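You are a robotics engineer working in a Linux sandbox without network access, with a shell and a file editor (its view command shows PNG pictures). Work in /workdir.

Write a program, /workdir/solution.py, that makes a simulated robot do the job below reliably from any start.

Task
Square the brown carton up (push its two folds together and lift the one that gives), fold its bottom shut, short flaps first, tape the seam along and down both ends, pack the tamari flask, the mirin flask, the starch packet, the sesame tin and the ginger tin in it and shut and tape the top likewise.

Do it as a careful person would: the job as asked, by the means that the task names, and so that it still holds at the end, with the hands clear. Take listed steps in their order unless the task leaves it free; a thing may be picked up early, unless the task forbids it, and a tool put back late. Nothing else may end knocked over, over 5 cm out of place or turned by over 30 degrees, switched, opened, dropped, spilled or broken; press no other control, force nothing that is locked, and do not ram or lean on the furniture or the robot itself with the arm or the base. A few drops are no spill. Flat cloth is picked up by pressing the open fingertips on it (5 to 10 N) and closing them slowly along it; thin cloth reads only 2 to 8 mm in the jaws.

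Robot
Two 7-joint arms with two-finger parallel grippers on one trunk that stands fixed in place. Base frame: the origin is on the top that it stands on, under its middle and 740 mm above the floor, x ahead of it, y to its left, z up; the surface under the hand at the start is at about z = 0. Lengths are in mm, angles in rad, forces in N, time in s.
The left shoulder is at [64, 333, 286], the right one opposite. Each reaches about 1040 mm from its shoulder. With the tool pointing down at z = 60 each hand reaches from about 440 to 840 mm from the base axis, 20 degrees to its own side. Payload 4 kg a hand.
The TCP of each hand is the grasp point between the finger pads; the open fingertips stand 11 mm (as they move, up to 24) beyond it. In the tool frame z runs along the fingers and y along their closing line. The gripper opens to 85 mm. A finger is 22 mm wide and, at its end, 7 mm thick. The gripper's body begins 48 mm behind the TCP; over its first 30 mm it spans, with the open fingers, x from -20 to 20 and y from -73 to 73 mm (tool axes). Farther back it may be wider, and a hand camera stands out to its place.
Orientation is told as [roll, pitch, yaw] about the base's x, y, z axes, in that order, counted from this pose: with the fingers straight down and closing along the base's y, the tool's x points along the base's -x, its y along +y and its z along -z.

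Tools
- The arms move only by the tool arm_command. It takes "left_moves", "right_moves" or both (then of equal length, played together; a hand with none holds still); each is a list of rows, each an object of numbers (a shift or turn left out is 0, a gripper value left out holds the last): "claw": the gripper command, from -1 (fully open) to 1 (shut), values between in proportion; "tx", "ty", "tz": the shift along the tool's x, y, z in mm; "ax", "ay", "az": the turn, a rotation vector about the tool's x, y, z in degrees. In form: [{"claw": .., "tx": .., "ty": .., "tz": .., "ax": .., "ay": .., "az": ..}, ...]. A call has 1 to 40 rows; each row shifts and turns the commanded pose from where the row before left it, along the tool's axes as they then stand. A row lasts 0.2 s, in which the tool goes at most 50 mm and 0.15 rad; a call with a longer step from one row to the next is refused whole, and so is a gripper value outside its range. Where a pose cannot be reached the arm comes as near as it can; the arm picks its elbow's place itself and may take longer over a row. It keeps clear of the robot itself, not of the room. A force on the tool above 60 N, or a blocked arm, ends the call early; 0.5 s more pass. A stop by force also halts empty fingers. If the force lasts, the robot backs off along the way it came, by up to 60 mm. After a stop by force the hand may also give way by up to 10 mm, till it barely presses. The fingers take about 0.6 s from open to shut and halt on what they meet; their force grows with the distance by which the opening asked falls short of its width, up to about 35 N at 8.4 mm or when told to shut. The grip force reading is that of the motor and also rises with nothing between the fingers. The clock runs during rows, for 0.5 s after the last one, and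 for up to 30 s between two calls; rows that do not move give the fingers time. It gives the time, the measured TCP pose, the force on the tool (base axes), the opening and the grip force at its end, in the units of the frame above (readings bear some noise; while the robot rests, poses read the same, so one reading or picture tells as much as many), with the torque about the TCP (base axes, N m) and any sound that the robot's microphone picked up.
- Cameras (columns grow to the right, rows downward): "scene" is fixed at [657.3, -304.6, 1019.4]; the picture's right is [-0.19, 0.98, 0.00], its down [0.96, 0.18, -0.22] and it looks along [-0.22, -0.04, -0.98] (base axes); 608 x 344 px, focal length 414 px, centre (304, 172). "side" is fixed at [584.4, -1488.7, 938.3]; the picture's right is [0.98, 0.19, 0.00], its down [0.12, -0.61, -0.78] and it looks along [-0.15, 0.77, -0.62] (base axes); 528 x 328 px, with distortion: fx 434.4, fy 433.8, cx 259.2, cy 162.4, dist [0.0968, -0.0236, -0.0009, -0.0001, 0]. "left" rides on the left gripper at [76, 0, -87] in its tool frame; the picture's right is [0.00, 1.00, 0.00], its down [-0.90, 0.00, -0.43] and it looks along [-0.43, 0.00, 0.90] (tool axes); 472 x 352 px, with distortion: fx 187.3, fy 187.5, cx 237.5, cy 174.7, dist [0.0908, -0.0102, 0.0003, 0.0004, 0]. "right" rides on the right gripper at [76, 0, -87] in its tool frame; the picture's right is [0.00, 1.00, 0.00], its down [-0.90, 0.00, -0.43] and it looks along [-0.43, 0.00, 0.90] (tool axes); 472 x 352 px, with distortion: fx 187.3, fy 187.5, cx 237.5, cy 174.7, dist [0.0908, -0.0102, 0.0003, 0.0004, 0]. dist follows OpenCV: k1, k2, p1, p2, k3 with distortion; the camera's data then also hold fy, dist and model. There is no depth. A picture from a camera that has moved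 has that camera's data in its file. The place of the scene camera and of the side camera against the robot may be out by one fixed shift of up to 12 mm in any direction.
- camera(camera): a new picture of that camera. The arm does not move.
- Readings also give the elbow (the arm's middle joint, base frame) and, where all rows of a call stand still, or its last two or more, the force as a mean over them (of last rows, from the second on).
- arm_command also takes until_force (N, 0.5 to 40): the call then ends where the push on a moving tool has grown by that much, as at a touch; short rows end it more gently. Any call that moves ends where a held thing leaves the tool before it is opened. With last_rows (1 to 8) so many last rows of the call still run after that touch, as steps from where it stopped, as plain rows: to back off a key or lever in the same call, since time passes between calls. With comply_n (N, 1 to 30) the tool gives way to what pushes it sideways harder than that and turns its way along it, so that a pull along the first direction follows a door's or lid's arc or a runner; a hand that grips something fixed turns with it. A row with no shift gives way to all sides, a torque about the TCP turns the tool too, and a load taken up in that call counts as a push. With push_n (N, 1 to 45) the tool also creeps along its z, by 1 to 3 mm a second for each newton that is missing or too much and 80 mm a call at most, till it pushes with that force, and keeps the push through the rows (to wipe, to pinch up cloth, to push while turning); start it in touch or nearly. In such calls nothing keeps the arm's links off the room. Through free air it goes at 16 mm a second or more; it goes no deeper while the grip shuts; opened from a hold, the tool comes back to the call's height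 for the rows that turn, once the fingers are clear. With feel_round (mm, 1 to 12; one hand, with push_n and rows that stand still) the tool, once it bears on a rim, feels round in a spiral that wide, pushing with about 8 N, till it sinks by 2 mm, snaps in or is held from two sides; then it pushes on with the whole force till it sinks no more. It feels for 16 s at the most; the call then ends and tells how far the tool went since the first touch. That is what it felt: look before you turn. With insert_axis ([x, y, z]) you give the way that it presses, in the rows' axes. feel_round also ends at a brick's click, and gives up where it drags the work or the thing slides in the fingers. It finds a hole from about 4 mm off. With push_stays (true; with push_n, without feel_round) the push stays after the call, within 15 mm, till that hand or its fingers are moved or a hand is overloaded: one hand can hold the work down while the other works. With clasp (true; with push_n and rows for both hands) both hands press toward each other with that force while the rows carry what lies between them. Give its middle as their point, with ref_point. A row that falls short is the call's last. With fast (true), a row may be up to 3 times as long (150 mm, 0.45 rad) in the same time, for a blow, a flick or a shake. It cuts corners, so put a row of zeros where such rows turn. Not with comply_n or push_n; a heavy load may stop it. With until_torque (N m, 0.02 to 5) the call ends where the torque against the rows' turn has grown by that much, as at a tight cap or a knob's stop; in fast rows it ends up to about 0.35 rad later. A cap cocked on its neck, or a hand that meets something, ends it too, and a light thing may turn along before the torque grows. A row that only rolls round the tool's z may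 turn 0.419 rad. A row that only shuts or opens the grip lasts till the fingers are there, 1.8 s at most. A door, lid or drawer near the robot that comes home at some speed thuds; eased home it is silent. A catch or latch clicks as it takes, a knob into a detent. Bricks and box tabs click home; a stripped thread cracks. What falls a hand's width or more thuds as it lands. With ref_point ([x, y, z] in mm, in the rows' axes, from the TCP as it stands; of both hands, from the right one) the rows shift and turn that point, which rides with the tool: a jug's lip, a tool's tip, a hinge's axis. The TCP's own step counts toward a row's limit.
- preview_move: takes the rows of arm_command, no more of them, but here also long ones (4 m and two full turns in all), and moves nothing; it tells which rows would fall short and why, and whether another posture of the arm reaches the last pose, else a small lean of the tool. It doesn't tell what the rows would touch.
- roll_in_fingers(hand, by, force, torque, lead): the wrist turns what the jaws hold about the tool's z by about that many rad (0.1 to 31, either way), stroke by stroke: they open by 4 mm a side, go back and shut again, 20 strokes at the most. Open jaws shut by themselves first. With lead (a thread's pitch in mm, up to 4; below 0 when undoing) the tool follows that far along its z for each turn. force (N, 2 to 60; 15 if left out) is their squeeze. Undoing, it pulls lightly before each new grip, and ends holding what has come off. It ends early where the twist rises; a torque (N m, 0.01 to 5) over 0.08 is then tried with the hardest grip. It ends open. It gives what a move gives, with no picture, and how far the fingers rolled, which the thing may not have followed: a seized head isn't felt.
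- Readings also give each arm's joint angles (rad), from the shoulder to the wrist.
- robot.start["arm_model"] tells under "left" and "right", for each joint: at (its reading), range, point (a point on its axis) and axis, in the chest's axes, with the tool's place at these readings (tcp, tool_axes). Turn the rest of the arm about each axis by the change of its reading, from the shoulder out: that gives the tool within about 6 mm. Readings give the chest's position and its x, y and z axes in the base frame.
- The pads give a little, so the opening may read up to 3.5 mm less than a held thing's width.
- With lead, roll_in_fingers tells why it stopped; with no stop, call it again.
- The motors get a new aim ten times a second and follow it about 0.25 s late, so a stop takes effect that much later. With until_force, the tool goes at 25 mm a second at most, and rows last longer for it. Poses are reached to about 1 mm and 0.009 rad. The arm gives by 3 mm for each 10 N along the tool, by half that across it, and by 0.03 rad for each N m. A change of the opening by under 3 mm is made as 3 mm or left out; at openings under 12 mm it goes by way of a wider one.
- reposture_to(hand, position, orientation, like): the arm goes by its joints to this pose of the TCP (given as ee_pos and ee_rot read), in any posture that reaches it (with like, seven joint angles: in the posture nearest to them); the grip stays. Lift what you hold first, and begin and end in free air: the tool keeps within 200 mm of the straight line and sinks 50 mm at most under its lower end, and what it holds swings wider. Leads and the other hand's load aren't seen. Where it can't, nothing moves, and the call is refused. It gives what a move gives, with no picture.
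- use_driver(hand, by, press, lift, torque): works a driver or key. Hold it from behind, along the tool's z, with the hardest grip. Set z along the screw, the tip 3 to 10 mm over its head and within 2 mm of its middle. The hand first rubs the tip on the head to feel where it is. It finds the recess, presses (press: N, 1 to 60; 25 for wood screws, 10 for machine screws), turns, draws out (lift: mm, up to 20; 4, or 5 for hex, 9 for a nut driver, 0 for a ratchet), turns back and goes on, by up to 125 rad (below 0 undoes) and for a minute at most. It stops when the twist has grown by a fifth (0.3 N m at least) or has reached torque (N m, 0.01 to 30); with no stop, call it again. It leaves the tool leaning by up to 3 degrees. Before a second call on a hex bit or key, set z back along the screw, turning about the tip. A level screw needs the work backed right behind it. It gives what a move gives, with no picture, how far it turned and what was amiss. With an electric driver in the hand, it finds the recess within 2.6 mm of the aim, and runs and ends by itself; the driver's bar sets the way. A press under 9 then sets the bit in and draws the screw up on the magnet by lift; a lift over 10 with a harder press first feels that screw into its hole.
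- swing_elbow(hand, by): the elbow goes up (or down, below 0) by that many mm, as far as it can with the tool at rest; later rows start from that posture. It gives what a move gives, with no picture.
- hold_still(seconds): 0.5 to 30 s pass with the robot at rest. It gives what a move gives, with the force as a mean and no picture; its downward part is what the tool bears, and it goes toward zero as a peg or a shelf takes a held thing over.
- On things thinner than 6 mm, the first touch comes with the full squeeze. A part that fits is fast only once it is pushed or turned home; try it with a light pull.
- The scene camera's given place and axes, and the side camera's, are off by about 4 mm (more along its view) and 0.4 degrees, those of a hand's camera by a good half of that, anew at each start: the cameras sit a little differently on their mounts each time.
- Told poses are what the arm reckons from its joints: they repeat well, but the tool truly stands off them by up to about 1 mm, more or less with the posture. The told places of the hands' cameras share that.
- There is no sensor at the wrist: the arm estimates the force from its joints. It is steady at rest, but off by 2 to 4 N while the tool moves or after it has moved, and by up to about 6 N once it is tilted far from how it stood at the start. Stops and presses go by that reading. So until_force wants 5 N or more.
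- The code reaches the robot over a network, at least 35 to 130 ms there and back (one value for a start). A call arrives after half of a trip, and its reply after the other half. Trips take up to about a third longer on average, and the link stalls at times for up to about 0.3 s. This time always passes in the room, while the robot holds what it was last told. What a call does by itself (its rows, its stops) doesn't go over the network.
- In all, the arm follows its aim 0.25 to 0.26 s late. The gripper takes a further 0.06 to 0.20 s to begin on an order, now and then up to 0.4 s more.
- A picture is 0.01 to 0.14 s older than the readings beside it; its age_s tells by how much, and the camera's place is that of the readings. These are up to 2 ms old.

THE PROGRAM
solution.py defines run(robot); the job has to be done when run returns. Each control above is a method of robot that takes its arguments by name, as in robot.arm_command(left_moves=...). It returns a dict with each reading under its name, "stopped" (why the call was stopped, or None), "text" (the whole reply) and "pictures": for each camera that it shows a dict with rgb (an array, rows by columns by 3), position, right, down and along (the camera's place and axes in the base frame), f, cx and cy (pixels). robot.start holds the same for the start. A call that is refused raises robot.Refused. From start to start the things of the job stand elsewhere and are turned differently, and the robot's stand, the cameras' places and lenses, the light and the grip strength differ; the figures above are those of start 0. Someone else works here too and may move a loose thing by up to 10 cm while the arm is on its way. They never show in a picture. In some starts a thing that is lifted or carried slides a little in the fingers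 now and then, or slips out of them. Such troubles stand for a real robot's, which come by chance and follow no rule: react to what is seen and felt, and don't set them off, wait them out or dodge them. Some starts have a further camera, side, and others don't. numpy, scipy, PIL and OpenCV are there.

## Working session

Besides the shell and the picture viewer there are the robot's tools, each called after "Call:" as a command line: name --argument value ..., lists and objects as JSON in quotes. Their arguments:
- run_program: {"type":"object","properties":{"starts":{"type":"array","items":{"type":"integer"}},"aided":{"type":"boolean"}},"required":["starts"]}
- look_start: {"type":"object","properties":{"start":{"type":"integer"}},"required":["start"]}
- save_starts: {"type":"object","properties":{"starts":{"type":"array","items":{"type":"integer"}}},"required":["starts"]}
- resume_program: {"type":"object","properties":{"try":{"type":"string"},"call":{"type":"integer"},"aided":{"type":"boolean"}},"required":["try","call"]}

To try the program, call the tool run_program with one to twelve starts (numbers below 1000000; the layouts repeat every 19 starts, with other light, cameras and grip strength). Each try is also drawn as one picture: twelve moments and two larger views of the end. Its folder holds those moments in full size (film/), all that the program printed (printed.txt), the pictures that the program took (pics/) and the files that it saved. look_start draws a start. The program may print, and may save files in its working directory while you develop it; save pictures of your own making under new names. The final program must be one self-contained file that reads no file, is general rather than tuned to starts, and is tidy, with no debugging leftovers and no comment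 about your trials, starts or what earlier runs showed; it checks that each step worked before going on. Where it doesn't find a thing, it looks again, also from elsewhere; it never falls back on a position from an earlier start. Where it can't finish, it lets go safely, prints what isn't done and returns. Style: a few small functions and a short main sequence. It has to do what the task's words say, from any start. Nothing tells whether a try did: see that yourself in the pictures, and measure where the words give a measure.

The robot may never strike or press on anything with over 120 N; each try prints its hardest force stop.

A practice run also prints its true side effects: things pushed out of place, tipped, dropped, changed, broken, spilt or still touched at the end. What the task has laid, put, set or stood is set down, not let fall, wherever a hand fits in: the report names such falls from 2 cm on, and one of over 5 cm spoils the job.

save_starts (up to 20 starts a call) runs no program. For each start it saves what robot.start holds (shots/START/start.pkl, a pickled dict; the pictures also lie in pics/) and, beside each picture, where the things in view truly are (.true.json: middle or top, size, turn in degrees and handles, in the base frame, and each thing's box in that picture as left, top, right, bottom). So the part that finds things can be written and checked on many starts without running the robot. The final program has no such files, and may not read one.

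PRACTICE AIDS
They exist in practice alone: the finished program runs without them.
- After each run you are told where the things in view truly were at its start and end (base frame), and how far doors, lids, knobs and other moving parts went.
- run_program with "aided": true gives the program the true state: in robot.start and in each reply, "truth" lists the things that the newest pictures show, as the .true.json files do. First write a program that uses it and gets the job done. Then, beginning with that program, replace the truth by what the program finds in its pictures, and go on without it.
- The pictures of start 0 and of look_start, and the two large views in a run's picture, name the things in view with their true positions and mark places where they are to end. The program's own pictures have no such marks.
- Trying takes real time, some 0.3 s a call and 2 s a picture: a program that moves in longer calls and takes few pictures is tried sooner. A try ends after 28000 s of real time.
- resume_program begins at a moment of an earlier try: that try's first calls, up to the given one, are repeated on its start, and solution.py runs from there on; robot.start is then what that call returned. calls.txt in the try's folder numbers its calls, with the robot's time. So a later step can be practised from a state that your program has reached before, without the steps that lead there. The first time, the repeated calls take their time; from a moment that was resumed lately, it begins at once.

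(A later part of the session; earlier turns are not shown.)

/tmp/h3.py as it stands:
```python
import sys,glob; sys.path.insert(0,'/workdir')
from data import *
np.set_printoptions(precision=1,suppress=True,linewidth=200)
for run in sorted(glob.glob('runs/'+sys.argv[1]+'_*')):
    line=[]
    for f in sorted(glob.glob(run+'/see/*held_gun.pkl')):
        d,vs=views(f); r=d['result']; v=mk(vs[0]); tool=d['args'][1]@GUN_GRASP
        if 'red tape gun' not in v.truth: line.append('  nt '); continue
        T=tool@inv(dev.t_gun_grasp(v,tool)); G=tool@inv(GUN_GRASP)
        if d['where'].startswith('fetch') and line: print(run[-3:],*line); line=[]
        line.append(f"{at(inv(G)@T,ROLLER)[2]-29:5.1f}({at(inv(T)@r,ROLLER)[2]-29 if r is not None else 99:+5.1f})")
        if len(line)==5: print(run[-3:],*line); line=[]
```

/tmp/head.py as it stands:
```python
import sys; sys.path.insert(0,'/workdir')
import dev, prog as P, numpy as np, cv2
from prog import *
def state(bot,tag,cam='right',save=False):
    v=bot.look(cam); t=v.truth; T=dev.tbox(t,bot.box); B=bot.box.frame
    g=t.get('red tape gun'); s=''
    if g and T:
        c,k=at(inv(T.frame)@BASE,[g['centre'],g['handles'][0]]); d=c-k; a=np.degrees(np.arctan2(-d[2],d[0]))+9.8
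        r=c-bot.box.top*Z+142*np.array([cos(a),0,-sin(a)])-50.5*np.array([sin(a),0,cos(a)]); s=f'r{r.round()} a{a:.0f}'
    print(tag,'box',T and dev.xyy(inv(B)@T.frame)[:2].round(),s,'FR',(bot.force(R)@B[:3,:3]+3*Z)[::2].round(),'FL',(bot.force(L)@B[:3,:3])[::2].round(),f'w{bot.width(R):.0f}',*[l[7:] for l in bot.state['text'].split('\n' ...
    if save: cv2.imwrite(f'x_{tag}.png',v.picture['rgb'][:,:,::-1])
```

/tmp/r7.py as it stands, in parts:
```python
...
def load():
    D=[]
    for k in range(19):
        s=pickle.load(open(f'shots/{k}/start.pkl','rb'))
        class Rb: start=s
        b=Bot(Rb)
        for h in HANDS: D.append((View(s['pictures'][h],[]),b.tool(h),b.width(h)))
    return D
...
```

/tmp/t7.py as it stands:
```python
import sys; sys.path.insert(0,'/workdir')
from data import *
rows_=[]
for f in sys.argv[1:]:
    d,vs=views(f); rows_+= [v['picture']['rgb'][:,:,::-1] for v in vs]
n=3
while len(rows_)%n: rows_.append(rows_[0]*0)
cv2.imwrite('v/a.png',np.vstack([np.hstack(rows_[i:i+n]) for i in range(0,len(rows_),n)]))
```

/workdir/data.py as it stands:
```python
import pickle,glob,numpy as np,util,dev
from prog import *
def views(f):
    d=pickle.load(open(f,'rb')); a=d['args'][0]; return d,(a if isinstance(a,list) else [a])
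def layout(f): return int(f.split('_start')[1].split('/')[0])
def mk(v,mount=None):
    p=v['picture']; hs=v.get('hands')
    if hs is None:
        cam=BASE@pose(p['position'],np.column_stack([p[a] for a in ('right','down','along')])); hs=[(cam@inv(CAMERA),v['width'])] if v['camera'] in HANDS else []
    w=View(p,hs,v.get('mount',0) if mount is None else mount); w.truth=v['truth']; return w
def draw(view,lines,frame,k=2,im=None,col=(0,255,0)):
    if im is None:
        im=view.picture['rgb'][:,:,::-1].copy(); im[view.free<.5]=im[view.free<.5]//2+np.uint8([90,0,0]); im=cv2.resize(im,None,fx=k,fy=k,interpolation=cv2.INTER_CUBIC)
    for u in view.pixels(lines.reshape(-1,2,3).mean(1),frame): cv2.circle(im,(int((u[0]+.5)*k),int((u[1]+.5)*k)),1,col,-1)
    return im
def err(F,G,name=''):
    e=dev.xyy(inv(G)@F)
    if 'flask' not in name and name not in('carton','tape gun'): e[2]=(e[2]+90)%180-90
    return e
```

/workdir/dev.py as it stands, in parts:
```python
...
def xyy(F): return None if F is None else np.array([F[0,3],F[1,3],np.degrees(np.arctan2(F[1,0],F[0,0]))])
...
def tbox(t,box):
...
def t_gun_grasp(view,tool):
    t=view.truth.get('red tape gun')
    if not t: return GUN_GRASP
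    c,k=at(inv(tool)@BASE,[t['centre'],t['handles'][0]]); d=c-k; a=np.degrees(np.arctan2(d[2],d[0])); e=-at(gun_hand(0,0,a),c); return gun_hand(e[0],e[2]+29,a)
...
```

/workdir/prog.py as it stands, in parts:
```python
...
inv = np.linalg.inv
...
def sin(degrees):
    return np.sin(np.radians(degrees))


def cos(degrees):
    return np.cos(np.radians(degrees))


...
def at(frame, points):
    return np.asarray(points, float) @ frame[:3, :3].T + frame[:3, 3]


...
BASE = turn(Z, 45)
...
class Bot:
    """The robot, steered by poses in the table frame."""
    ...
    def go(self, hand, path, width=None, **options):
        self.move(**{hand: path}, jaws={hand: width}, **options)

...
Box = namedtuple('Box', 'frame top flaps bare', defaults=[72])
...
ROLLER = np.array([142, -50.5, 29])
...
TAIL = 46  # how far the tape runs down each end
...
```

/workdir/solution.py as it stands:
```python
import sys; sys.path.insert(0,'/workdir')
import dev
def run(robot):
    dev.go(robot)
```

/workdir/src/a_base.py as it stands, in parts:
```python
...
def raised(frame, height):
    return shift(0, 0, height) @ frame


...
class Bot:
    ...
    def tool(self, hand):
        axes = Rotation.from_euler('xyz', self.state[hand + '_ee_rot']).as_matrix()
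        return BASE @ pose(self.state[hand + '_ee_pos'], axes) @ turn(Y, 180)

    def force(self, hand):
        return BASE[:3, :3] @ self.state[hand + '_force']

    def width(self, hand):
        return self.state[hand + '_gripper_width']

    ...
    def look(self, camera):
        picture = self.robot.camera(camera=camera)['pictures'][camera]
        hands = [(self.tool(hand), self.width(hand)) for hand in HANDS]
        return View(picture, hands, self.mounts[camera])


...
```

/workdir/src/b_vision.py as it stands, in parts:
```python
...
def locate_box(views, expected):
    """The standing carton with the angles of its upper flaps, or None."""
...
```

```bash
cd /workdir; python - <<'E'
import sys,glob; sys.path.insert(0,'/workdir')
from data import *
o=[];p=[]
for f in sorted(glob.glob('runs/0[78][18]_*/see/*locate_box.pkl')):
    d,vs=views(f); e=Box(*d['args'][1]['box']); r=d['result']
    if r is None: print('none',f); continue
    r=Box(*r['box'])
    if e.bare==48 and min(e.flaps)>45: o.append(f"{f[14:17]}:{r.flaps[2]:.0f},{r.flaps[3]:.0f}")
    elif min(e.flaps)==90: p.append(f"{f[14:17]}:{r.flaps[2]:.0f},{r.flaps[3]:.0f}")
print('taped',*o); print('held',*p)
E
sed -n '/^#37[0-9]/,$p' runs/081_start230/log.txt | cut -c1-200 | sed 's/; the commanded.*//' | grep -v "find_box:66[23]\|run_tape\|gun_grasp" | head -60
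```

```text
taped 209:90,88 209:90,88 210:90,90 210:90,90 212:90,88 212:88,90 213:90,90 213:90,90 217:90,88 219:90,90 219:88,88 219:88,88 219:90,90 219:88,88 220:86,84 220:86,84 220:90,90 220:86,84 220:88,86 221:90,88 221:90,88 223:90,90 223:90,88 223:90,88 223:90,90 223:90,88 224:90,90 224:90,90 226:90,90 226:88,90 227:90,90 227:90,88 228:90,90 228:90,90 229:90,88 229:90,86 230:86,84 230:88,80 230:88,82 230:88,88 230:86,80 230:88,88 230:86,82 231:90,86 231:86,88 232:90,88 232:90,88 233:90,90 233:90,88 234:86,86 234:86,82 235:90,90 235:90,88 235:88,88 235:88,88 235:88,84 236:90,90 236:90,90
held 209:90,90 209:88,88 210:88,88 210:90,90 212:90,90 212:90,90 213:90,90 213:90,90 217:90,90 219:88,88 219:88,88 220:88,88 220:88,90 221:86,90 221:88,90 223:86,90 223:88,88 224:88,90 224:88,88 226:90,90 226:86,84 227:90,90 227:88,90 228:90,90 228:90,90 229:88,86 229:90,90 230:90,90 230:88,88 231:90,90 231:90,90 232:88,88 232:90,90 233:88,88 233:88,88 234:90,90 234:90,90 235:90,90 235:90,90 236:86,86 236:90,84 237:88,90 237:66,86 237:66,72 237:66,20
#370 943s stow_gun:993 R[ 964. -118.  194.] e1 F[4.2 0.  0.8] w55.4 
   #376 find_box:664 locate_box q0.58 [253.1 139.6 120.2] [90 90 88 80] err [-3.3 -0.4 -0.8] [  0.   0.  -2. -10.] [[189.5 104.7  50. ] yaw 121.0 tilt 90 btf=90 bw=89 ftf=90 lbf=90 ltf=90 lw=91 rbf=90
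#377 968s seal:1044 R[325.  44. 190.] e0 F[1.9 2.9 0.2] w85.3 
TROUBLE seal:1045 the tape does not hold the seam
#378 969s back_off:681 R[325.  44. 191.] e0 F[1.8 2.9 0.2] w85.3 
#379 971s back_off:685 R[327.   3. 362.] e1 F[ 1.5  0.9 -1.1] w85.3 
   #385 find_box:664 locate_box q0.60 [253.5 141.1 121.3] [90 90 88 82] err [-2.2 -1.5  0.3] [ 0.  0. -2. -8.] [[189.5 104.7  50. ] yaw 121.0 tilt 90 btf=90 bw=89 ftf=90 lbf=90 ltf=90 lw=91 rbf=90 rtf
#386 985s press_long_flaps:909 L[201.  82. 223.] e0 F[-4.  -0.4 -0.2] w85.3 
#387 986s press_long_flaps:910 L[279.  89. 183.] e1 F[-2.8  1.5 -1.2] w85.3 
#388 989s press_long_flaps:911 L[280.  89. 113.] e5 F[-3.9 -0.6  8. ] w85.7 
   #391 find_box:664 locate_box q0.51 [251.6 140.  120.9] [90 90 88 88] err [-2.1  0.6 -0.1] [ 0.  0. -2. -2.] [[189.5 104.7  50. ] yaw 121.0 tilt 90 bbf=90 btf=90 bw=89 fbf=90 ftf=90 lbf=90 ltf=90 lw
#392 991s fetch_gun:959 R[341. 101. 368.] e1 F[ 1.8 -0.4  0.2] w85.3 
#393 1001s close_in:647 R[ 967. -118.  142.] e0 F[2.4 2.1 1.3] w85.3 
   #394 close_in:648 locate q0.54 tape gun [950.  -24.8  89.2] False 
#395 1003s fetch_gun:962 R[ 966. -117.   73.] e1 F[2.3 0.6 0. ] w55.1 
#396 1006s fetch_gun:963 R[966. -79.  25.] e1 F[ 2.5 -0.6  2.1] w55.1 
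#397 1007s fetch_gun:964 R[966. -80.  25.] e0 F[2.3 1.8 2.1] w22.0 
#398 1009s fetch_gun:968 R[966. -79.  47.] e2 F[ 2.5 -0.4 -1.8] w22.0 
#399 1011s fetch_gun:969 R[817. -74. 198.] e2 F[ 3.3 -0.6 -3. ] w22.0 
#418 1056s stow_gun:986 R[520.  41. 300.] e1 F[ 0.9  2.2 -3.7] w22.0 
#419 1058s stow_gun:987 R[817. -75. 196.] e0 F[ 2.3 -0.4  2.9] w0.0 heard: thud stopped in row 8 (right hand): the held thing left the tool
TROUBLE stow_gun:987 stopped in row 8 (right hand): the held thing left the tool
#420 1059s back_off:681 L[192. 154. 263.] e0 F[-1.  -1.3 -1.5] w85.3 
#421 1061s back_off:685 L[135. 163. 418.] e1 F[-1.1  0.8 -1.8] w85.3 
#422 1062s back_off:681 R[817. -75. 196.] e0 F[ 2.2 -0.4  2.4] w11.9 
#423 1064s back_off:685 R[ 760. -102.  346.] e1 F[3.  0.7 1.2] w11.9 
   #429 find_box:664 locate_box q0.59 [255.2 139.3 121.3] [90 90 86 80] err [-2.4 -2.6  0.3] [  0.   0.  -4. -10.] [[190.9 103.2  50. ] yaw 121.0 tilt 90 btf=90 bw=89 ftf=90 lbf=90 ltf=90 lw=91 rbf=90
#430 1096s press_long_flaps:909 L[203.  81. 223.] e0 F[-1.6  0.4 -2.1] w85.3 
#431 1098s press_long_flaps:910 L[281.  88. 184.] e1 F[-1.6 -0.9 -1.7] w85.3 
#432 1101s press_long_flaps:911 L[281.  88. 114.] e5 F[-5.7  1.6  7.9] w85.7 
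   #435 find_box:664 locate_box q0.51 [252.6 138.  121.5] [90 90 88 88] err [-2.1  0.3  0.5] [ 0.  0. -2. -2.] [[190.9 103.2  50. ] yaw 121.0 tilt 90 bbf=90 btf=90 bw=89 fbf=90 ftf=90 lbf=90 ltf=90 lw
#436 1103s survey:624 R[341. 102. 369.] e1 F[ 2.3  0.4 -1.1] w85.3 
#437 1112s survey:629 R[ 925. -122.  358.] e0 F[1.8 0.4 1.3] w85.3 
#439 1114s survey:629 R[906. -59. 288.] e0 F[1.3 1.1 0.4] w85.3 
   #440 survey:632 locate q0.57 tape gun [912.9 -26.4  70.2] False 
#441 1116s fetch_gun:959 R[906. -58. 288.] e0 F[1.  0.8 0.1] w85.3 
#442 1120s close_in:647 R[ 897. -120.  142.] e0 F[1.5 0.6 2.3] w85.3 
   #443 close_in:648 locate q0.54 tape gun [911.9 -27.2  69.9] False 
#444 1120s fetch_gun:962 R[ 896. -120.   72.] e1 F[3.9 0.6 1.3] w55.1 
#445 1123s fetch_gun:963 R[909. -84.  25.] e1 F[ 2.  -0.7  2.3] w55.1 
#446 1125s fetch_gun:964 R[909. -84.  26.] e1 F[1.8 0.  1.7] w22.0 
#447 1126s fetch_gun:968 R[909. -85.  45.] e1 F[ 2.5  0.4 -4.4] w22.0 
#448 1128s fetch_gun:969 R[817. -76. 196.] e1 F[ 1.6  1.2 -2. ] w22.0 
#467 1173s stow_gun:986 R[520.  40. 301.] e1 F[ 0.9 -0.1 -5.5] w22.0 
#468 1176s stow_gun:987 R[817. -74. 197.] e1 F[ 0.8 -0.1 -4.2] w22.0 
#470 1178s stow_gun:989 R[966. -79.  53.] e3 F[3.  1.  0.1] w22.0 
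#471 1179s stow_gun:990 R[966. -78.  53.] e0 F[1.6 1.4 0.9] w22.0 stopped in row 4 (right hand): the force on the tool changed by as much as was asked
#472 1181s stow_gun:992 R[966. -81.  52.] e3 F[2.3 1.3 0.9] w55.4 
#473 1182s stow_gun:993 R[ 964. -120.  192.] e2 F[2.8 1.3 1. ] w55.4 
   #479 find_box:664 locate_box q0.60 [255.9 138.4 121.1] [90 90 86 82] err [-2.5 -2.6  0.1] [ 0.  0. -4. -8.] [[190.9 101.8  50. ] yaw 121.0 tilt 90 btf=90 bw=89 ftf=90 lbf=90 ltf=90 lw=91 rbf=90 rtf
#480 1207s seal:1044 R[329.  44. 191.] e0 F[ 2.2  0.2 -0.4] w85.3 
   #482 seal:1045 is_taped q0.18 [10. 16. 18.] True [[190.9 101.8  50. ] yaw 121.0 tilt 90 bbf=90 btf=90 bw=89 fbf=90 ftf=90 lbf=90 ltf=90 lw=91 rtf=90]
#483 1208s slide_gun:937 R[329.  44. 191.] e0 F[ 2.   0.6 -0.6] w85.3 
#484 1212s close_in:647 R[958.  13. 201.] e0 F[1.1 1.1 0.8] w85.3 
   #485 close_in:648 locate q0.60 tape gun [947.5 -28.4  90.3] err [-0.8  0.7 -0.7] 
#486 1214s slide_gun:942 R[955.   9.  87.] e1 F[0.5 1.5 1.2] w70.6 
#487 1216s slide_gun:943 R[957.  10.  71.] e10 F[-2.3 -0.4 12.5] w71.3 
#488 1220s slide_gun:944 R[1111.   82.   73.] e0 F[ 0.8 -0.6  2. ] w70.6 stopped in row 18 (right hand): the held thing left the tool
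#489 1221s slide_gun:944 R[1112.   83.   72.] e10 F[ 0.4 -0.5 10. ] w70.9 
#490 1222s slide_gun:945 R[1104.   80.  200.] e1 F[ 1.  -0.1  2.4] w85.0 
```

```bash
cd /workdir; python /tmp/h3.py 081 | grep 235;  sed -n '/^#9[0-9] .*fetch_gun/,/is_taped/p' runs/081_start235/log.txt | cut -c1-170 | sed 's/; the commanded.*//' | grep  "run_tape\|gun_grasp\|locate_box" | head -26; cat /tmp/r3.py
```

```text
235  -1.9( +1.0)  -2.3( +1.9)  -1.1( +1.3)  -1.8( +1.0)   1.0( -0.7)
235  -0.6( -0.1)  -1.7( +2.0)   1.8( -1.4)   0.8( +0.4)   0.8( +0.4)
235  -2.2( +2.2)   0.9( -0.5)   0.1( -0.6)  -0.1( -0.3)   1.9( -0.5)
   #99 gun_grasp:975 locate_held_gun q0.68 [-54.6 -17.   26.6] a38.9 [-54.4 -17.   26.1] a39.4
#100 244s run_tape:1011 R[180. 240. 429.] e1 F[-3.   1.1 -3.2] w22.0 
   #101 gun_grasp:975 locate_held_gun q0.80 [-55.  -17.   25.9] a39.0 [-54.9 -17.   25.7] a39.6
#102 246s run_tape:1013 R[177. 248. 324.] e1 F[-0.4  2.6 -2.3] w22.0 
#103 248s run_tape:1014 R[188. 229. 323.] e2 F[-5.2  6.8 -3.9] w22.3 heard: rip 
#104 254s run_tape:1015 R[215. 185. 379.] e6 F[-3.7  2.6 14. ] w22.3 heard: rip, rip, rip 
#105 255s run_tape:1016 L[136. 113. 252.] e1 F[ 0.9 -1.1  1.1] w85.1 
   #106 gun_grasp:975 locate_held_gun q0.68 [-55.2 -17.   27. ] a38.5 [-54.5 -17.   26.1] a39.1
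#107 259s run_tape:1018 R[299.  50. 353.] e4 F[-4.6  2.5  9.3] w22.9 heard: rip, rip 
   #108 gun_grasp:975 locate_held_gun q0.60 [-54.8 -17.   27.9] a38.6 [-53.6 -17.   25.9] a39.4
#109 263s run_tape:1020 R[374. -71. 297.] e3 F[-3.8  1.6  6.5] w22.9 heard: rip, rip 
#110 266s run_tape:1021 L[224. 172. 183.] e7 F[-3.   0.8 19.9] w85.7 
#111 270s run_tape:1022 R[393. -99. 282.] e1 F[-4.5  0.4 -3.5] w22.0 heard: rip 
#112 272s run_tape:1024 R[387. -90. 283.] e0 F[-1.2 -7.1 -1.6] w22.3 heard: rip 
#113 274s run_tape:1025 R[386. -87. 251.] e0 F[ 0.6 -6.4 -1.1] w22.9 
#114 278s run_tape:1027 R[353. -36. 300.] e2 F[ 0.6 -5.  -1.5] w22.9 heard: snap 
#115 280s run_tape:1028 R[389. -97. 401.] e3 F[-4.2  1.2 -5.6] w22.9 
#116 282s run_tape:1029 L[188. 151. 332.] e1 F[-0.3 -1.1  0.3] w85.1 
   #119 gun_grasp:975 locate_held_gun q0.67 [-53.8 -17.   23.5] a39.5 [-54.9 -17.   25.1] a38.8
   #129 find_box:664 locate_box q0.55 [247.1 134.5 118. ] [90 90 90 90] err [-1.9  0.7 -1. ] [ 0.  0. -0. -0.] [[183.8 101.8 119. ] yaw -61.0 tilt 90 bbf=90 btf=1 bw=90 f
import sys; sys.path.insert(0,'/workdir')
from data import *
import prog as P
ims=[]
for f in sys.argv[1:]:
    d,vs=views(f); V=[mk(v) for v in vs]; box=Box(*d['args'][1]['box'])
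    row=[]
    for v,s in zip(V,(1,-1)):
        ys,zs=np.meshgrid(np.arange(-50,50,1.),np.arange(0,-100,-1.))
        pts=np.dstack([np.full_like(ys,104*s),ys,box.top+zs]); px=v.pixels(pts,box.frame)
        im=cv2.remap(np.ascontiguousarray(v.picture['rgb'][:,:,::-1]),px,None,cv2.INTER_LINEAR).astype(float); im=np.clip(im*150/np.median(im[10:60,:,2]),0,255).astype(np.uint8); row.append(im)
    im=np.vstack(row); cv2.putText(im,f.split('/')[1][-3:],(2,195),0,.5,(255,255,255)); ims.append(im)
n=12; ims+=[0*ims[0]]*(-len(ims)%n)
cv2.imwrite('v/a.png',np.vstack([np.hstack(ims[i:i+n]) for i in range(0,len(ims),n)]))
```

```bash
cd /workdir; python /tmp/t7.py runs/081_start235/see/132_is_taped.pkl runs/081_start235/see/108_locate_held_gun.pkl; cat /tmp/tq.py; python /tmp/tq.py 081
```

```text
import sys,re,glob,numpy as np
# near-end details: hand x along the seam (from the box's middle), force along the seam and up
for r in sys.argv[1:]:
  for d in sorted(glob.glob(f'/workdir/runs/{r}*')):
    line=''; B=None; k=0
    for l in open(d+'/log.txt'):
        l=re.sub(r' +',' ',l).replace('[ ','[').replace(' ]',']')
        m=re.match(r' #\d+ \S+ locate_box q\S+ \[(.*?)\].*? err \[(.*?)\]',l)
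        if m:
            B1=[float(x) for x in m[1].split()]; E1=[float(x) for x in m[2].split()]
            if line and 'moved' not in line:
                a=np.radians(B[2]); dv=np.subtract(B1[:2],B[:2]); line+=f' moved {dv@[np.cos(a),np.sin(a)]-E1[0]:.0f},{dv@[-np.sin(a),np.cos(a)]-E1[1]:.0f}'
            B=B1; E=E1
        m=re.match(r'#(\d+) \d+s run_tape:(\d+) R\[(.*?)\] e(\d+) F\[(.*?)\] w([\d.]+) ?(heard: [a-z, ]*)?',l)
        if m:
            k+=1; a=np.radians(B[2]); ex=np.array([np.cos(a),np.sin(a),0]); F=np.array([float(x) for x in m[5].split()]); p=np.array([float(x) for x in m[3].split()])-[B[0],B[1],0]
            if k==1: F0=F; line=f'{d[-3:]} e{E[0]:.0f},{E[1]:.0f} '
            if k>=6 and k<11: line+=f" |{p@ex:.0f} f{F@ex:.0f},{F[2]:.0f}"+('('+''.join(w.strip()[0] for w in m[7][7:].split(','))+')' if m[7] else '')
            if k==11: line+=f' free{F@ex:.0f},{F[2]:.0f}'
        if 'is_taped' in l: print(line,' '.join(l.split('is_taped')[1].split(']')[0].split()[-1:]),l.split(']')[1].split()[0]); line=''; k=0
228 e-5,-2  |-240 f4,5(rrr) |-275 f4,-3(r) |-264 f-6,-0(r) |-263 f-7,-0(r) |-203 f-6,0(s) free4,-4 moved 2,3 19. True
228 e2,-2  |-242 f4,8(rrr) |-276 f4,-4(r) |-267 f-5,0(r) |-266 f-8,2(rsr) |-204 f-5,-1(s) free2,-3 moved -2,2 19. True
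229 e-0,1  |-244 f0,4(rrr) |-277 f-1,-6(r) |-274 f-5,-3(r) |-271 f-7,-3(r) |-209 f-6,-7(s) free-1,-6 moved -2,0 18. True
229 e3,-3  |-243 f1,5(rrr) |-275 f-0,-6(r) |-271 f-6,-2(r) |-270 f-7,-3(r) |-208 f-7,-6(srsrsrsr) free-1,-6 moved -4,3 18. True
230 e-2,-1  |-243 f2,6(rrr) |-277 f-2,-5(r) |-273 f-5,-4 |-271 f-7,-2(rr) |-208 f-5,-6(s) free1,-6 moved -3,1 17. True
230 e-3,1  |-245 f-0,5(rrr) |-278 f-1,-5 |-272 f-5,-4 |-270 f-6,-2(r) |-208 f-7,-5(s) free1,-6 moved 0,-2 18. True
231 e-3,-1  |-243 f0,8(rrr) |-276 f-0,-2(r) |-272 f-4,-2(r) |-271 f-7,-1(r) |-206 f-5,-2(s) free-0,-4 moved -0,3 18. True
231 e1,-0  |-242 f-1,9(rrr) |-276 f-2,-3(r) |-273 f-6,-2(r) |-272 f-6,-2(r) |-210 f-6,-4(s) free-1,-3 moved -3,-0 18. True
232 e-1,2  |-244 f-1,4(rrr) |-278 f-2,-3(r) |-272 f-4,-2 |-269 f-6,-1(r) |-207 f-6,-3(s) free-1,-5 moved -2,-0 17. True
232 e1,-1  |-243 f1,5(rrr) |-275 f-1,-3(r) |-270 f-6,-1(r) |-268 f-6,-0(rsr) |-204 f-5,-2(s) free-1,-3 moved -2,0 17. True
233 e1,-0  |-243 f1,8(rrr) |-276 f-2,-3(r) |-272 f-7,-4(r) |-271 f-7,-2(r) |-210 f-8,-3(s) free-0,-6 moved -4,3 18. True
233 e-0,-1  |-242 f1,7(rr) |-276 f-2,-3(r) |-271 f-6,-2(r) |-269 f-7,-1(r) |-208 f-6,-5(s) free-2,-4 moved -3,0 19. True
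234 e1,-1  |-244 f3,8(rrr) |-279 f1,0(r) |-271 f-5,1(r) |-271 f-6,2(r) |-209 f-6,-0(s) free-0,-2 moved -3,2 18. True
234 e-0,0  |-244 f3,9(rrr) |-278 f1,-1(r) |-270 f-6,1(r) |-268 f-7,2(r) |-207 f-9,1(srsrsrsr) free1,-3 moved -1,-1 19. True
235 e-4,-3  |-243 f3,6(rr) |-277 f3,-4(r) |-266 f-5,-2(r) |-263 f-6,-1 |-202 f-5,-2(s) free3,-6 moved 1,2 19. False
235 e-0,-2  |-243 f3,4(rrr) |-278 f1,-5(r) |-270 f-5,-3(r) |-268 f-5,-0(r) |-206 f-5,-4(s) free2,-5 moved -4,2 19. True
235 e1,-2  |-243 f2,3(rrr) |-276 f2,-6(r) |-267 f-6,-4(r) |-266 f-6,-2(rsr) |-206 f-5,-1(s) free2,-6 moved -3,1 19. True
236 e-2,2  |-240 f1,6(rrr) |-274 f-1,-4(r) |-269 f-5,-4(r) |-269 f-8,-2(rr) |-207 f-7,-4(s) free0,-6 moved -1,-0 17. True
236 e3,-4  |-243 f1,5(rrr) |-276 f-2,-6(r) |-268 f-5,-3(r) |-266 f-9,-2(r) |-207 f-8,-4(srsrs) free1,-6 moved -4,4 17. True
```

View /workdir/v/a.png

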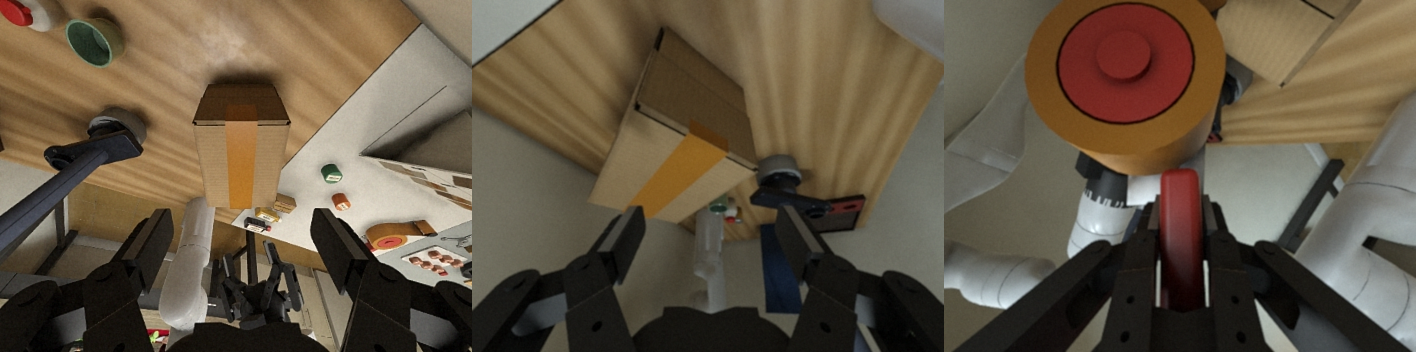

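```bash
cd /workdir; grep -n "#77 \|#76 " runs/081_start235/log.txt | cut -c1-150; sed -n 108,114p runs/081_start235/calls.txt; python - <<'E'
import pickle
d=pickle.load(open('/workdir/runs/081_start235/see/077_locate_box.pkl','rb')); print(d['result'])
E
cat /tmp/head.py - > solution.py <<'E'
import pickle
def tstate(bot,tag):
    t={}
    for c in ('left','right'): t.update(bot.look(c).truth)
    T=dev.tbox(t,bot.box); B=bot.box.frame; g=t.get('red tape gun'); s=''
    c,k=at(inv(T.frame)@BASE,[g['centre'],g['handles'][0]]); d=c-k; a=np.degrees(np.arctan2(-d[2],d[0]))+9.8
    v=bot.look('right'); v.truth=t; G=inv(T.frame)@bot.tool(R)@inv(dev.t_gun_grasp(v,bot.tool(R)))
    r=c-bot.box.top*Z+142*np.array([cos(a),0,-sin(a)])-50.5*np.array([sin(a),0,cos(a)]); r[1]=at(G,ROLLER)[1]
    print(tag,'box',dev.xyy(inv(B)@T.frame).round(1),t['brown carton']['tilt'],f'r{r.round()} a{a:.0f}','FR',(bot.force(R)@B[:3,:3]).round(),'FL',(bot.force(L)@B[:3,:3]).round(),f'w{bot.width(R):.0f}',*[l[7:] for l in bot.state['text'].split('\n') if l.startswith('heard')])
def main(robot):
    bot=Bot(robot); box=bot.box=Box(*pickle.load(open('/workdir/runs/081_start235/see/077_locate_box.pkl','rb'))['result']['box']); bot.carrying='tape gun'
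    tstate(bot,'pre')
    press = dict(push_n=7, insert_axis=(box.frame[:3, 0] @ bot.goal[R][:3, :3]).tolist())
    bot.go(R, bot.goal[R], wait=7, **press); tstate(bot,'press')
    bot.go(R, raised(bot.goal[R], 14 - TAIL), step=4, **press); tstate(bot,'down'); cv2.imwrite('d.png',bot.look('right').picture['rgb'][:,:,::-1])
    bot.go(R, raised(bot.goal[R], TAIL-14), step=4, **press); tstate(bot,'up')
    bot.go(R, raised(bot.goal[R], 14 - TAIL), step=4, **press); tstate(bot,'down')
def run(robot): dev.RUN.append('081_start235'); dev.go(robot,main)
E
```

```text
74:   #77 find_box:664 locate_box q0.49 [248.7 137.  121.5] [90 90 90 90] err [-4.4 -2.9  1.5] [ 0.  0. -0. -0.] [[181.7 103.9 119. ] yaw -60.0 tilt 9
108 259.4 s camera
109 263.4 s arm_command
110 266.1 s arm_command
111 270.1 s arm_command
112 272.2 s arm_command
113 274.4 s arm_command
114 277.5 s arm_command
{'box': (array([[ -0.5225434 ,  -0.85261269,   0.        , 248.65031843],
       [  0.85261269,  -0.5225434 ,   0.        , 136.96488225],
       [  0.        ,   0.        ,   1.        ,   0.        ],
       [  0.        ,   0.        ,   0.        ,   1.        ]]), 169, (90, 90, np.int64(90), np.int64(90)), 72)}
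```

Call:
resume_program --try "081_start235" --call 111 --aided true

```text
start 235: the program ran to its end; ended at 280 s after 20 calls; force stops 0; side effects: carton back bottom is still touched; carton front bottom is still touched; tape gun is still touched; picture: runs/082_start235/film.png
truly, at the start (base frame, mm): brown carton middle [439.0, -558.0, 2.0], turned -45.0 degrees; tamari flask middle [227.0, -487.0, 17.0], turned -42.0 degrees; brown carton inside top [409.0, -588.0, 74.0], turned -45.0 degrees; mirin flask middle [280.0, -434.0, 17.0], turned -49.0 degrees; starch packet middle [335.0, -376.0, 18.0], turned -40.0 degrees; sesame tin middle [484.0, -279.0, 19.0], turned 156.0 degrees; ginger tin middle [515.0, -415.0, 20.0], turned 119.0 degrees; brown carton left bottom flap middle [361.0, -593.0, 8.0], turned to 0.0 degrees (shut 90.0, open 0.0); brown carton left wall middle [418.0, -537.0, 8.0], turned to 2.0 degrees (shut 90.0, open 0.0); brown carton front bottom flap middle [380.0, -617.0, 2.0], turned to 0.0 degrees (shut 90.0, open 0.0); brown carton back bottom flap middle [479.0, -716.0, 11.0], turned to 0.0 degrees (shut 90.0, open 0.0); brown carton back wall middle [538.0, -657.0, 11.0], turned to 178.0 degrees (shut 90.0, open 0.0); brown carton left top flap middle [474.0, -480.0, 8.0], turned to 0.0 degrees (shut 90.0, open 0.0); brown carton front top flap middle [498.0, -499.0, 2.0], turned to 0.0 degrees (shut 90.0, open 0.0); brown carton back top flap middle [597.0, -598.0, 11.0], turned to 0.0 degrees (shut 90.0, open 0.0); carton leaflet middle [771.0, -325.0, 133.0], turned -45.0 degrees
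truly, at the end (base frame, mm): brown carton middle [203.0, -59.0, 119.0], turned -106.0 degrees; tamari flask middle [227.0, -487.0, 17.0], turned -42.0 degrees; brown carton inside top [272.0, -79.0, 161.0], turned -106.0 degrees; mirin flask middle [280.0, -434.0, 17.0], turned -49.0 degrees; starch packet middle [335.0, -376.0, 18.0], turned -40.0 degrees; sesame tin middle [484.0, -279.0, 19.0], turned 156.0 degrees; ginger tin middle [516.0, -415.0, 20.0], turned 119.0 degrees; brown carton left bottom flap middle [291.0, -15.0, 163.0], turned to 90.0 degrees (shut 90.0, open 0.0); brown carton front bottom flap middle [238.0, -69.0, 167.0], turned to 90.3 degrees (shut 90.0, open 0.0); brown carton back bottom flap middle [307.0, -89.0, 167.0], turned to 90.3 degrees (shut 90.0, open 0.0); red tape gun middle [231.0, -279.0, 233.0], turned 74.0 degrees; brown carton left wall middle [300.0, 19.0, 119.0], turned to 89.8 degrees (shut 90.0, open 0.0); brown carton back wall middle [341.0, -99.0, 119.0], turned to 90.2 degrees (shut 90.0, open 0.0); brown carton right bottom flap middle [254.0, -142.0, 163.0], turned to 90.0 degrees (shut 90.0, open 0.0); brown carton left top flap middle [300.0, 19.0, 39.0], turned to -0.1 degrees (shut 90.0, open 0.0); brown carton right wall middle [245.0, -177.0, 119.0], turned to 89.8 degrees (shut 90.0, open 0.0)
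truly, parts that move: brown carton left bottom flap turns from 90 (shut) to 0 (open) degrees: 0 at the start, 0 to 132 on the way, 90 at the end; brown carton left wall turns from 90 (shut) to 0 (open) degrees: 2 at the start, 2 to 134 on the way, 89.8 at the end; brown carton front bottom flap turns from 90 (shut) to 0 (open) degrees: 0 at the start, -3.9 to 90.4 on the way, 90.3 at the end; brown carton back bottom flap turns from 90 (shut) to 0 (open) degrees: 0 at the start, -60.7 to 90.3 on the way, 90.3 at the end; brown carton back wall turns from 90 (shut) to 0 (open) degrees: 178 at the start, 46 to 178 on the way, 90.2 at the end; brown carton left top flap turns from 90 (shut) to 0 (open) degrees: 0 at the start, -0.1 to 0 on the way, -0.1 at the end; brown carton front top flap turns from 90 (shut) to 0 (open) degrees: 0 at the start, 0 to 6 on the way, 0.9 at the end; brown carton back top flap turns from 90 (shut) to 0 (open) degrees: 0 at the start, -6.2 to 1.9 on the way, 1.8 at the end
pre box [-0.2  0.6 -2.5] 90 r[-121.   -9.  -13.] a29 FR [ 3.  4. -3.] FL [ 2.  2. 20.] w22 rip
press box [-0.2  0.6 -2.5] 90 r[-115.  -14.  -18.] a31 FR [-5.  4. -1.] FL [ 2.  2. 20.] w22 rip
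down box [-0.2  0.6 -2.5] 90 r[-114.  -16.  -52.] a33 FR [-5.  3. -1.] FL [ 2.  2. 20.] w23
up box [-0.2  0.6 -2.5] 90 r[-114.  -20.  -27.] a35 FR [-3.  3. -8.] FL [ 2.  2. 20.] w24
down box [-0.2  0.6 -2.5] 90 r[-116.  -19.  -59.] a35 FR [-6.  1. -2.] FL [ 2.  2. 20.] w24
done
```

```bash
cd /workdir; grep "raise_flap\|TROUBLE\|locate q.* carton\|take_carton" runs/081_start236/log.txt | cut -c1-210 | sed 's/; the commanded.*//' | head -42; echo; grep "raise_flap" runs/081_start231/log.txt | cut -c1-170| sed 's/; the commanded.*//'
```

```text
#3 14s raise_flap:742 R[ 745. -104.  232.] e0 F[-0.1  0.4  0. ] w85.2 
   #8 survey:632 locate q0.35 carton [896.5 -99.7  15.8] err [-1.9  4.9  0.8] [[ 832.3 -122.3    2. ] yaw 15.0 tilt 0 bbf=0 btf=0 bw=178 fbf=0 ftf=0 lbf=0 ltf=0 lw=2]
   #10 close_in:648 locate q0.15 carton [ 900.3 -103.1   15.6] err [0.9 0.6 0.6] [[ 832.3 -122.3    2. ] yaw 15.0 tilt 0 bbf=0 btf=0 bw=178 fbf=0 ftf=0 lbf=0 ltf=0 lw=2]
#11 38s raise_flap:744 R[ 984. -172.   37.] e3 F[1.6 1.1 3. ] w85.2 
#12 40s raise_flap:745 R[ 977. -153.   23.] e1 F[ 0.5  0.8 -0.4] w85.2 
#13 41s raise_flap:746 R[ 977. -153.   18.] e4 F[-0.6 -1.2  4.5] w85.2 
#14 42s raise_flap:747 R[ 978. -154.   20.] e6 F[ 0.8 -2.   5.6] w79.2 
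#15 44s raise_flap:748 R[ 976. -144.   31.] e0 F[ 2.3 -0.1  0. ] w77.2 stopped in row 3 (right hand): the held thing left the tool
#16 45s raise_flap:748 R[ 975. -142.   28.] e7 F[-0.9  4.2  6. ] w78.4 
#17 46s raise_flap:749 R[ 976. -143.   27.] e5 F[-0.4  1.1  3.8] w64.8 
#18 48s raise_flap:750 R[ 969. -124.   49.] e8 F[-1.5 -2.3 10.9] w62.0 
TROUBLE raise_flap:751 the flap slid off the finger
#21 54s raise_flap:742 R[ 908. -108.  186.] e10 F[ 2.8  3.3 -0.5] w85.2 
   #23 close_in:648 locate q0.21 carton [893.1 -91.6  18.6] err [-0.3  1.1  0.6] [[ 825.9 -114.6    2. ] yaw 18.0 tilt 0 bbf=0 btf=0 bw=178 fbf=0 ftf=0 lbf=0 ltf=0 lw=2]
#24 58s raise_flap:744 R[ 979. -156.   36.] e2 F[-1.   0.7  0.3] w85.2 
#25 60s raise_flap:745 R[ 971. -137.   22.] e1 F[ 3.6  0.2 -1.5] w85.2 
#26 61s raise_flap:746 R[ 972. -137.   18.] e4 F[2.1 0.6 4.7] w85.2 
#27 62s raise_flap:747 R[ 974. -138.   21.] e7 F[-0.5 -1.8  7.4] w79.2 
#28 64s raise_flap:748 R[ 972. -132.   31.] e8 F[ 1.3 -1.1  9.3] w78.8 
#29 65s raise_flap:749 R[ 974. -135.   35.] e12 F[ 3.8 -3.8 10.3] w64.8 
#30 68s raise_flap:750 R[ 963. -104.   49.] e0 F[1.6 0.4 2.3] w62.0 stopped in row 8 (right hand): the held thing left the tool
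#31 69s raise_flap:750 R[ 963. -103.   49.] e9 F[ 1.6  4.  12.1] w61.6 
TROUBLE raise_flap:751 the flap slid off the finger
#34 74s raise_flap:742 R[901. -94. 188.] e8 F[ 2.5  2.4 -0.5] w85.2 
   #36 close_in:648 locate q0.20 carton [881.4 -70.2  23.9] err [ 1.1  0.4 -0.1] [[816.7 -99.7   2. ] yaw 24.0 tilt 0 bbf=-20 btf=0 bw=178 fbf=0 ftf=0 lbf=0 lw=2 rbf=0]
   #38 close_in:648 locate q0.23 carton [881.1 -69.6  24.2] err [1.1 1.1 0.2] [[816.7 -99.7   2. ] yaw 24.0 tilt 0 bbf=-20 btf=0 bw=178 fbf=0 ftf=0 lbf=0 ltf=0 lw=2]
#39 80s raise_flap:744 R[ 972. -126.   34.] e1 F[-0.7  1.8 -0.9] w85.2 
#40 82s raise_flap:745 R[ 964. -108.   22.] e1 F[ 0.4 -1.8 -1.4] w85.2 
#41 83s raise_flap:746 R[ 964. -107.   18.] e4 F[-0.8 -0.   3.2] w85.2 
#42 84s raise_flap:747 R[ 966. -108.   22.] e8 F[2.4 0.4 7.8] w76.8 
#43 85s raise_flap:748 R[ 963. -102.   31.] e7 F[0.9 1.1 6.8] w77.2 
#44 86s raise_flap:749 R[ 966. -105.   35.] e12 F[ 3.1 -3.1 10.6] w62.0 
#45 89s raise_flap:750 R[953. -77.  50.] e9 F[ 0.1 -0.1  9.4] w61.6 
#46 90s raise_flap:752 R[952. -83.  57.] e1 F[ 0.3 -0.3  0.8] w85.2 
#47 93s raise_flap:754 R[ 952. -106.  167.] e1 F[ 1.6 -2.2 -1.8] w85.2 
   #48 close_in:648 locate q0.25 carton [869.7 -55.2  26.4] err [ 1.1  1.1 -0.6] [[806.8 -88.4   2. ] yaw 27.0 tilt 0 bbf=-40 btf=0 bw=178 fbf=0 ftf=0 lbf=0 lw=2 rbf=0]
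#49 94s take_carton:769 R[ 952. -106.  166.] e0 F[-0.2  0.5 -0.1] w28.4 
#50 98s take_carton:770 R[ 971. -150.  129.] e0 F[ 2.5  0.4 -0.3] w28.4 
#51 99s take_carton:771 R[ 971. -149.   58.] e1 F[ 0.8  1.5 -1.3] w28.4 
#52 100s take_carton:772 R[ 975. -110.   38.] e0 F[ 1.2  1.1 -3.1] w28.4 
#53 102s take_carton:773 R[ 975. -109.   38.] e1 F[1.3 0.  0.1] w3.6 

#3 14s raise_flap:742 R[686. -92. 340.] e0 F[0.1 0.1 0.1] w85.1 
#11 39s raise_flap:744 R[ 771. -165.   34.] e1 F[ 0.  -0.7 -0.3] w85.1 
#12 41s raise_flap:745 R[ 773. -145.   22.] e0 F[-0.5 -1.5 -1.1] w85.1 
#13 42s raise_flap:746 R[ 773. -144.   18.] e3 F[-2.2 -1.6  4.6] w85.6 
#14 44s raise_flap:747 R[ 775. -144.   19.] e0 F[-1.6 -1.3  0.5] w78.0 stopped in row 1 (right hand): the held thing left the tool
#15 45s raise_flap:747 R[ 775. -143.   19.] e6 F[1.1 1.1 6. ] w79.1 
#16 47s raise_flap:748 R[ 776. -139.   27.] e4 F[-0.9 -2.9  5.9] w79.6 
#17 49s raise_flap:749 R[ 776. -142.   32.] e9 F[-2.1 -4.5 16.1] w66.7 
#18 51s raise_flap:750 R[ 780. -112.   50.] e9 F[-3.2  0.2 21.9] w66.7 
#19 52s raise_flap:752 R[ 777. -118.   56.] e1 F[-2.3  0.5  5.2] w85.1 
#20 55s raise_flap:754 R[ 773. -142.  169.] e1 F[-0.6 -1.4 -0.3] w84.9 
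```

```bash
cd /workdir; ls old; ls runs | head -30 | tr '\n' ' '; for r in runs/00[1-9]_* runs/01[0-2]_*; do echo "== $r $(wc -l < $r/solution.py) $(grep -c . $r/printed.txt)"; head -c 300 $r/printed.txt | head -3; done 2>/dev/null | cut -c1-160 | head -70
```

```text
b_vision_v7.py
c_steps_v7.py
prog_067.py
t1.py
t2.py
t3.py
t4.py
t5.py
t6.py
002_start1 003_start1 004_start1 005_start1 006_start1 007_start9 008_start7 009_start7 010_start7 011_start9 012_start9 013_start9 014_start1 015_start1 016_start1 017_start1 018_start1 019_start1 020_start1 021_start1 022_start1 023_start1 024_start1 025_start1 026_start3 027_start3 028_start3 029_start3 030_start3 031_start3 == runs/002_start1  
== runs/003_start1 42 110
['Refused', 'start']
dict_keys(['stopped', 'text', 't', 'left_ee_pos', 'left_ee_rot', 'left_force', 'left_wrist_torque', 'left_gripper_width', 'left_grip_force', 'left_joint angles'
[3] above: L p[372.3 -53.8 338. ] e0.1/0.0 F[ 0.  -0.2 -0.1] w85.1 R p[ 542.3 -727.6  214.4] e122.4/50.4 F[-0.2  0.4  0.7] w55.3  ['right hand out of reach, app
[-0.2, 1.24, 1.82== runs/005_start1 13 21
[12] repose: R p[ 623.  -788.4  145.7] e0.3/0.3 F[-1.  -0.4 -0.2] w85.1  
    want [-0.66, 0.97, 0.09, 0.86, -0.11, 1.08, 1.7] got [-0.67, 0.97, 0.07, 0.86, -0.08, 1.08, 1.68]
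[14] at: L p[372.3 -53.7 338. ] e0.2/0.0 F[-0.2 -0.2  0. ] w85.1 R p[ 646.8 -805.8   29.9] e1.2/0.4 F[-0.2  0.1 -0.1] w55.3 == runs/006_start1 17 13
{'name': 'red tape gun', 'centre': [693.0, -730.0, 215.0], 'size': [307.0, 125.0, 58.0], 'yaw': 46.0, 'tilt': 37, 'foot_top_z': [93.0, 338.0], 'handles': [[653.
[[0.987, 0.156, 0.028, -86.18], [0.158, -0.956, -0.247, -18.581], [-0.012, 0.248, -0.969, 55.7], [0.0, 0.0, 0.0, 1.0]]
[== runs/007_start9 12 8
[8] repose: R p[ 559.9 -600.   200.2] e0.2/0.3 F[ 0.9  0.7 -0.1] w85.1  
    want [-0.51, 0.58, -0.04, 1.43, 0.05, 0.95, 0.17] got [-0.5, 0.58, -0.02, 1.43, 0.04, 0.96, 0.18]
{'name': 'red tape gun', 'centre': [639.0, -713.0, 29.0], 'size': [307.0, 125.0, 58.0], 'yaw': 46.0, 'tilt': 0, 'foot_top_z':== runs/008_start7 18 34
[7] repose: R p[ 487.9 -607.6  143.9] e0.4/0.4 F[-1.6  0.9 -0.5] w85.1  
    want [-0.55, 0.63, 0.05, 1.52, -0.04, 0.99, -0.18] got [-0.55, 0.63, 0.04, 1.52, -0.02, 0.99, -0.2]
   carton [705.  -84.1   2. ] [200.0, 96.0, 4.0] yaw -45.0 tilt 0  bbf=0 btf=0 bw=178 fbf=0 ftf=0 lbf=0 ltf=0 lw=2 rw=2
== runs/009_start7 10 7
[23] at: R p[ 779.1 -281.3    7.1] e0.3/0.3 F[-0.8 -1.6 -1.7] w50.2  
[25] shut: R p[ 779.2 -281.     9.1] e2.1/0.2 F[-1.1 -0.9  2.2] w9.9  
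   carton [ 707.8 -178.9    2. ] [200.0, 96.0, 4.0] yaw -44.0 tilt 0  bbf=-0 btf=0 bw=178 fbf=5 ftf=0 lbf=-4 lw=2 rbf=-0 rw=2
== runs/010_start7 15 8
[24] a: R p[ 779.4 -295.9   39.1] e0.8/0.2 F[-0.8 -2.5 -1.5] w50.5  
   carton [0. 0. 0.] None yaw None tilt None STALE bbf=0 btf=0 bw=178 fbf=0 ftf=0 lbf=0 ltf=0 lw=2 rbf=-0 rw=2
[25] b: R p[ 778.7 -292.    48.2] e0.6/0.2 F[-0.8 -1.8 -2.1] w50.5  
== runs/011_start9 17 20
[10] repose: R p[ 669.6 -598.4  124.4] e0.6/0.3 F[-0.8 -0.3  0.8] w0.0  
    want [-0.39, 1.02, 0.08, 0.78, -0.07, 1.34, -0.23] got [-0.39, 1.02, 0.08, 0.77, -0.06, 1.35, -0.24]
[21] repose: L p[ 359.3 -347.6  113.5] e0.2/0.3 F[ 1.9  0.  -0.1] w0.0  
== runs/012_start9 15 16
[35] x150: L p[-179.5   -4.    32. ] e11.5/1.1 F[-21.3   3.3  11.2] w0.0 R p[174.   -1.4  43. ] e14.8/2.1 F[21.4  2.7  0.6] w0.0  
   carton [-75.7  -1.6   7. ] [200.0, 96.0, 4.0] yaw -39.0 tilt 3  bw=178 fbf=0 ftf=0 lbf=0 ltf=0 lw=2 rbf=-0 rw=2
[38] x150: L p[-180.    -4.7   32.1] e12.2/1.1 F[-21.7
```

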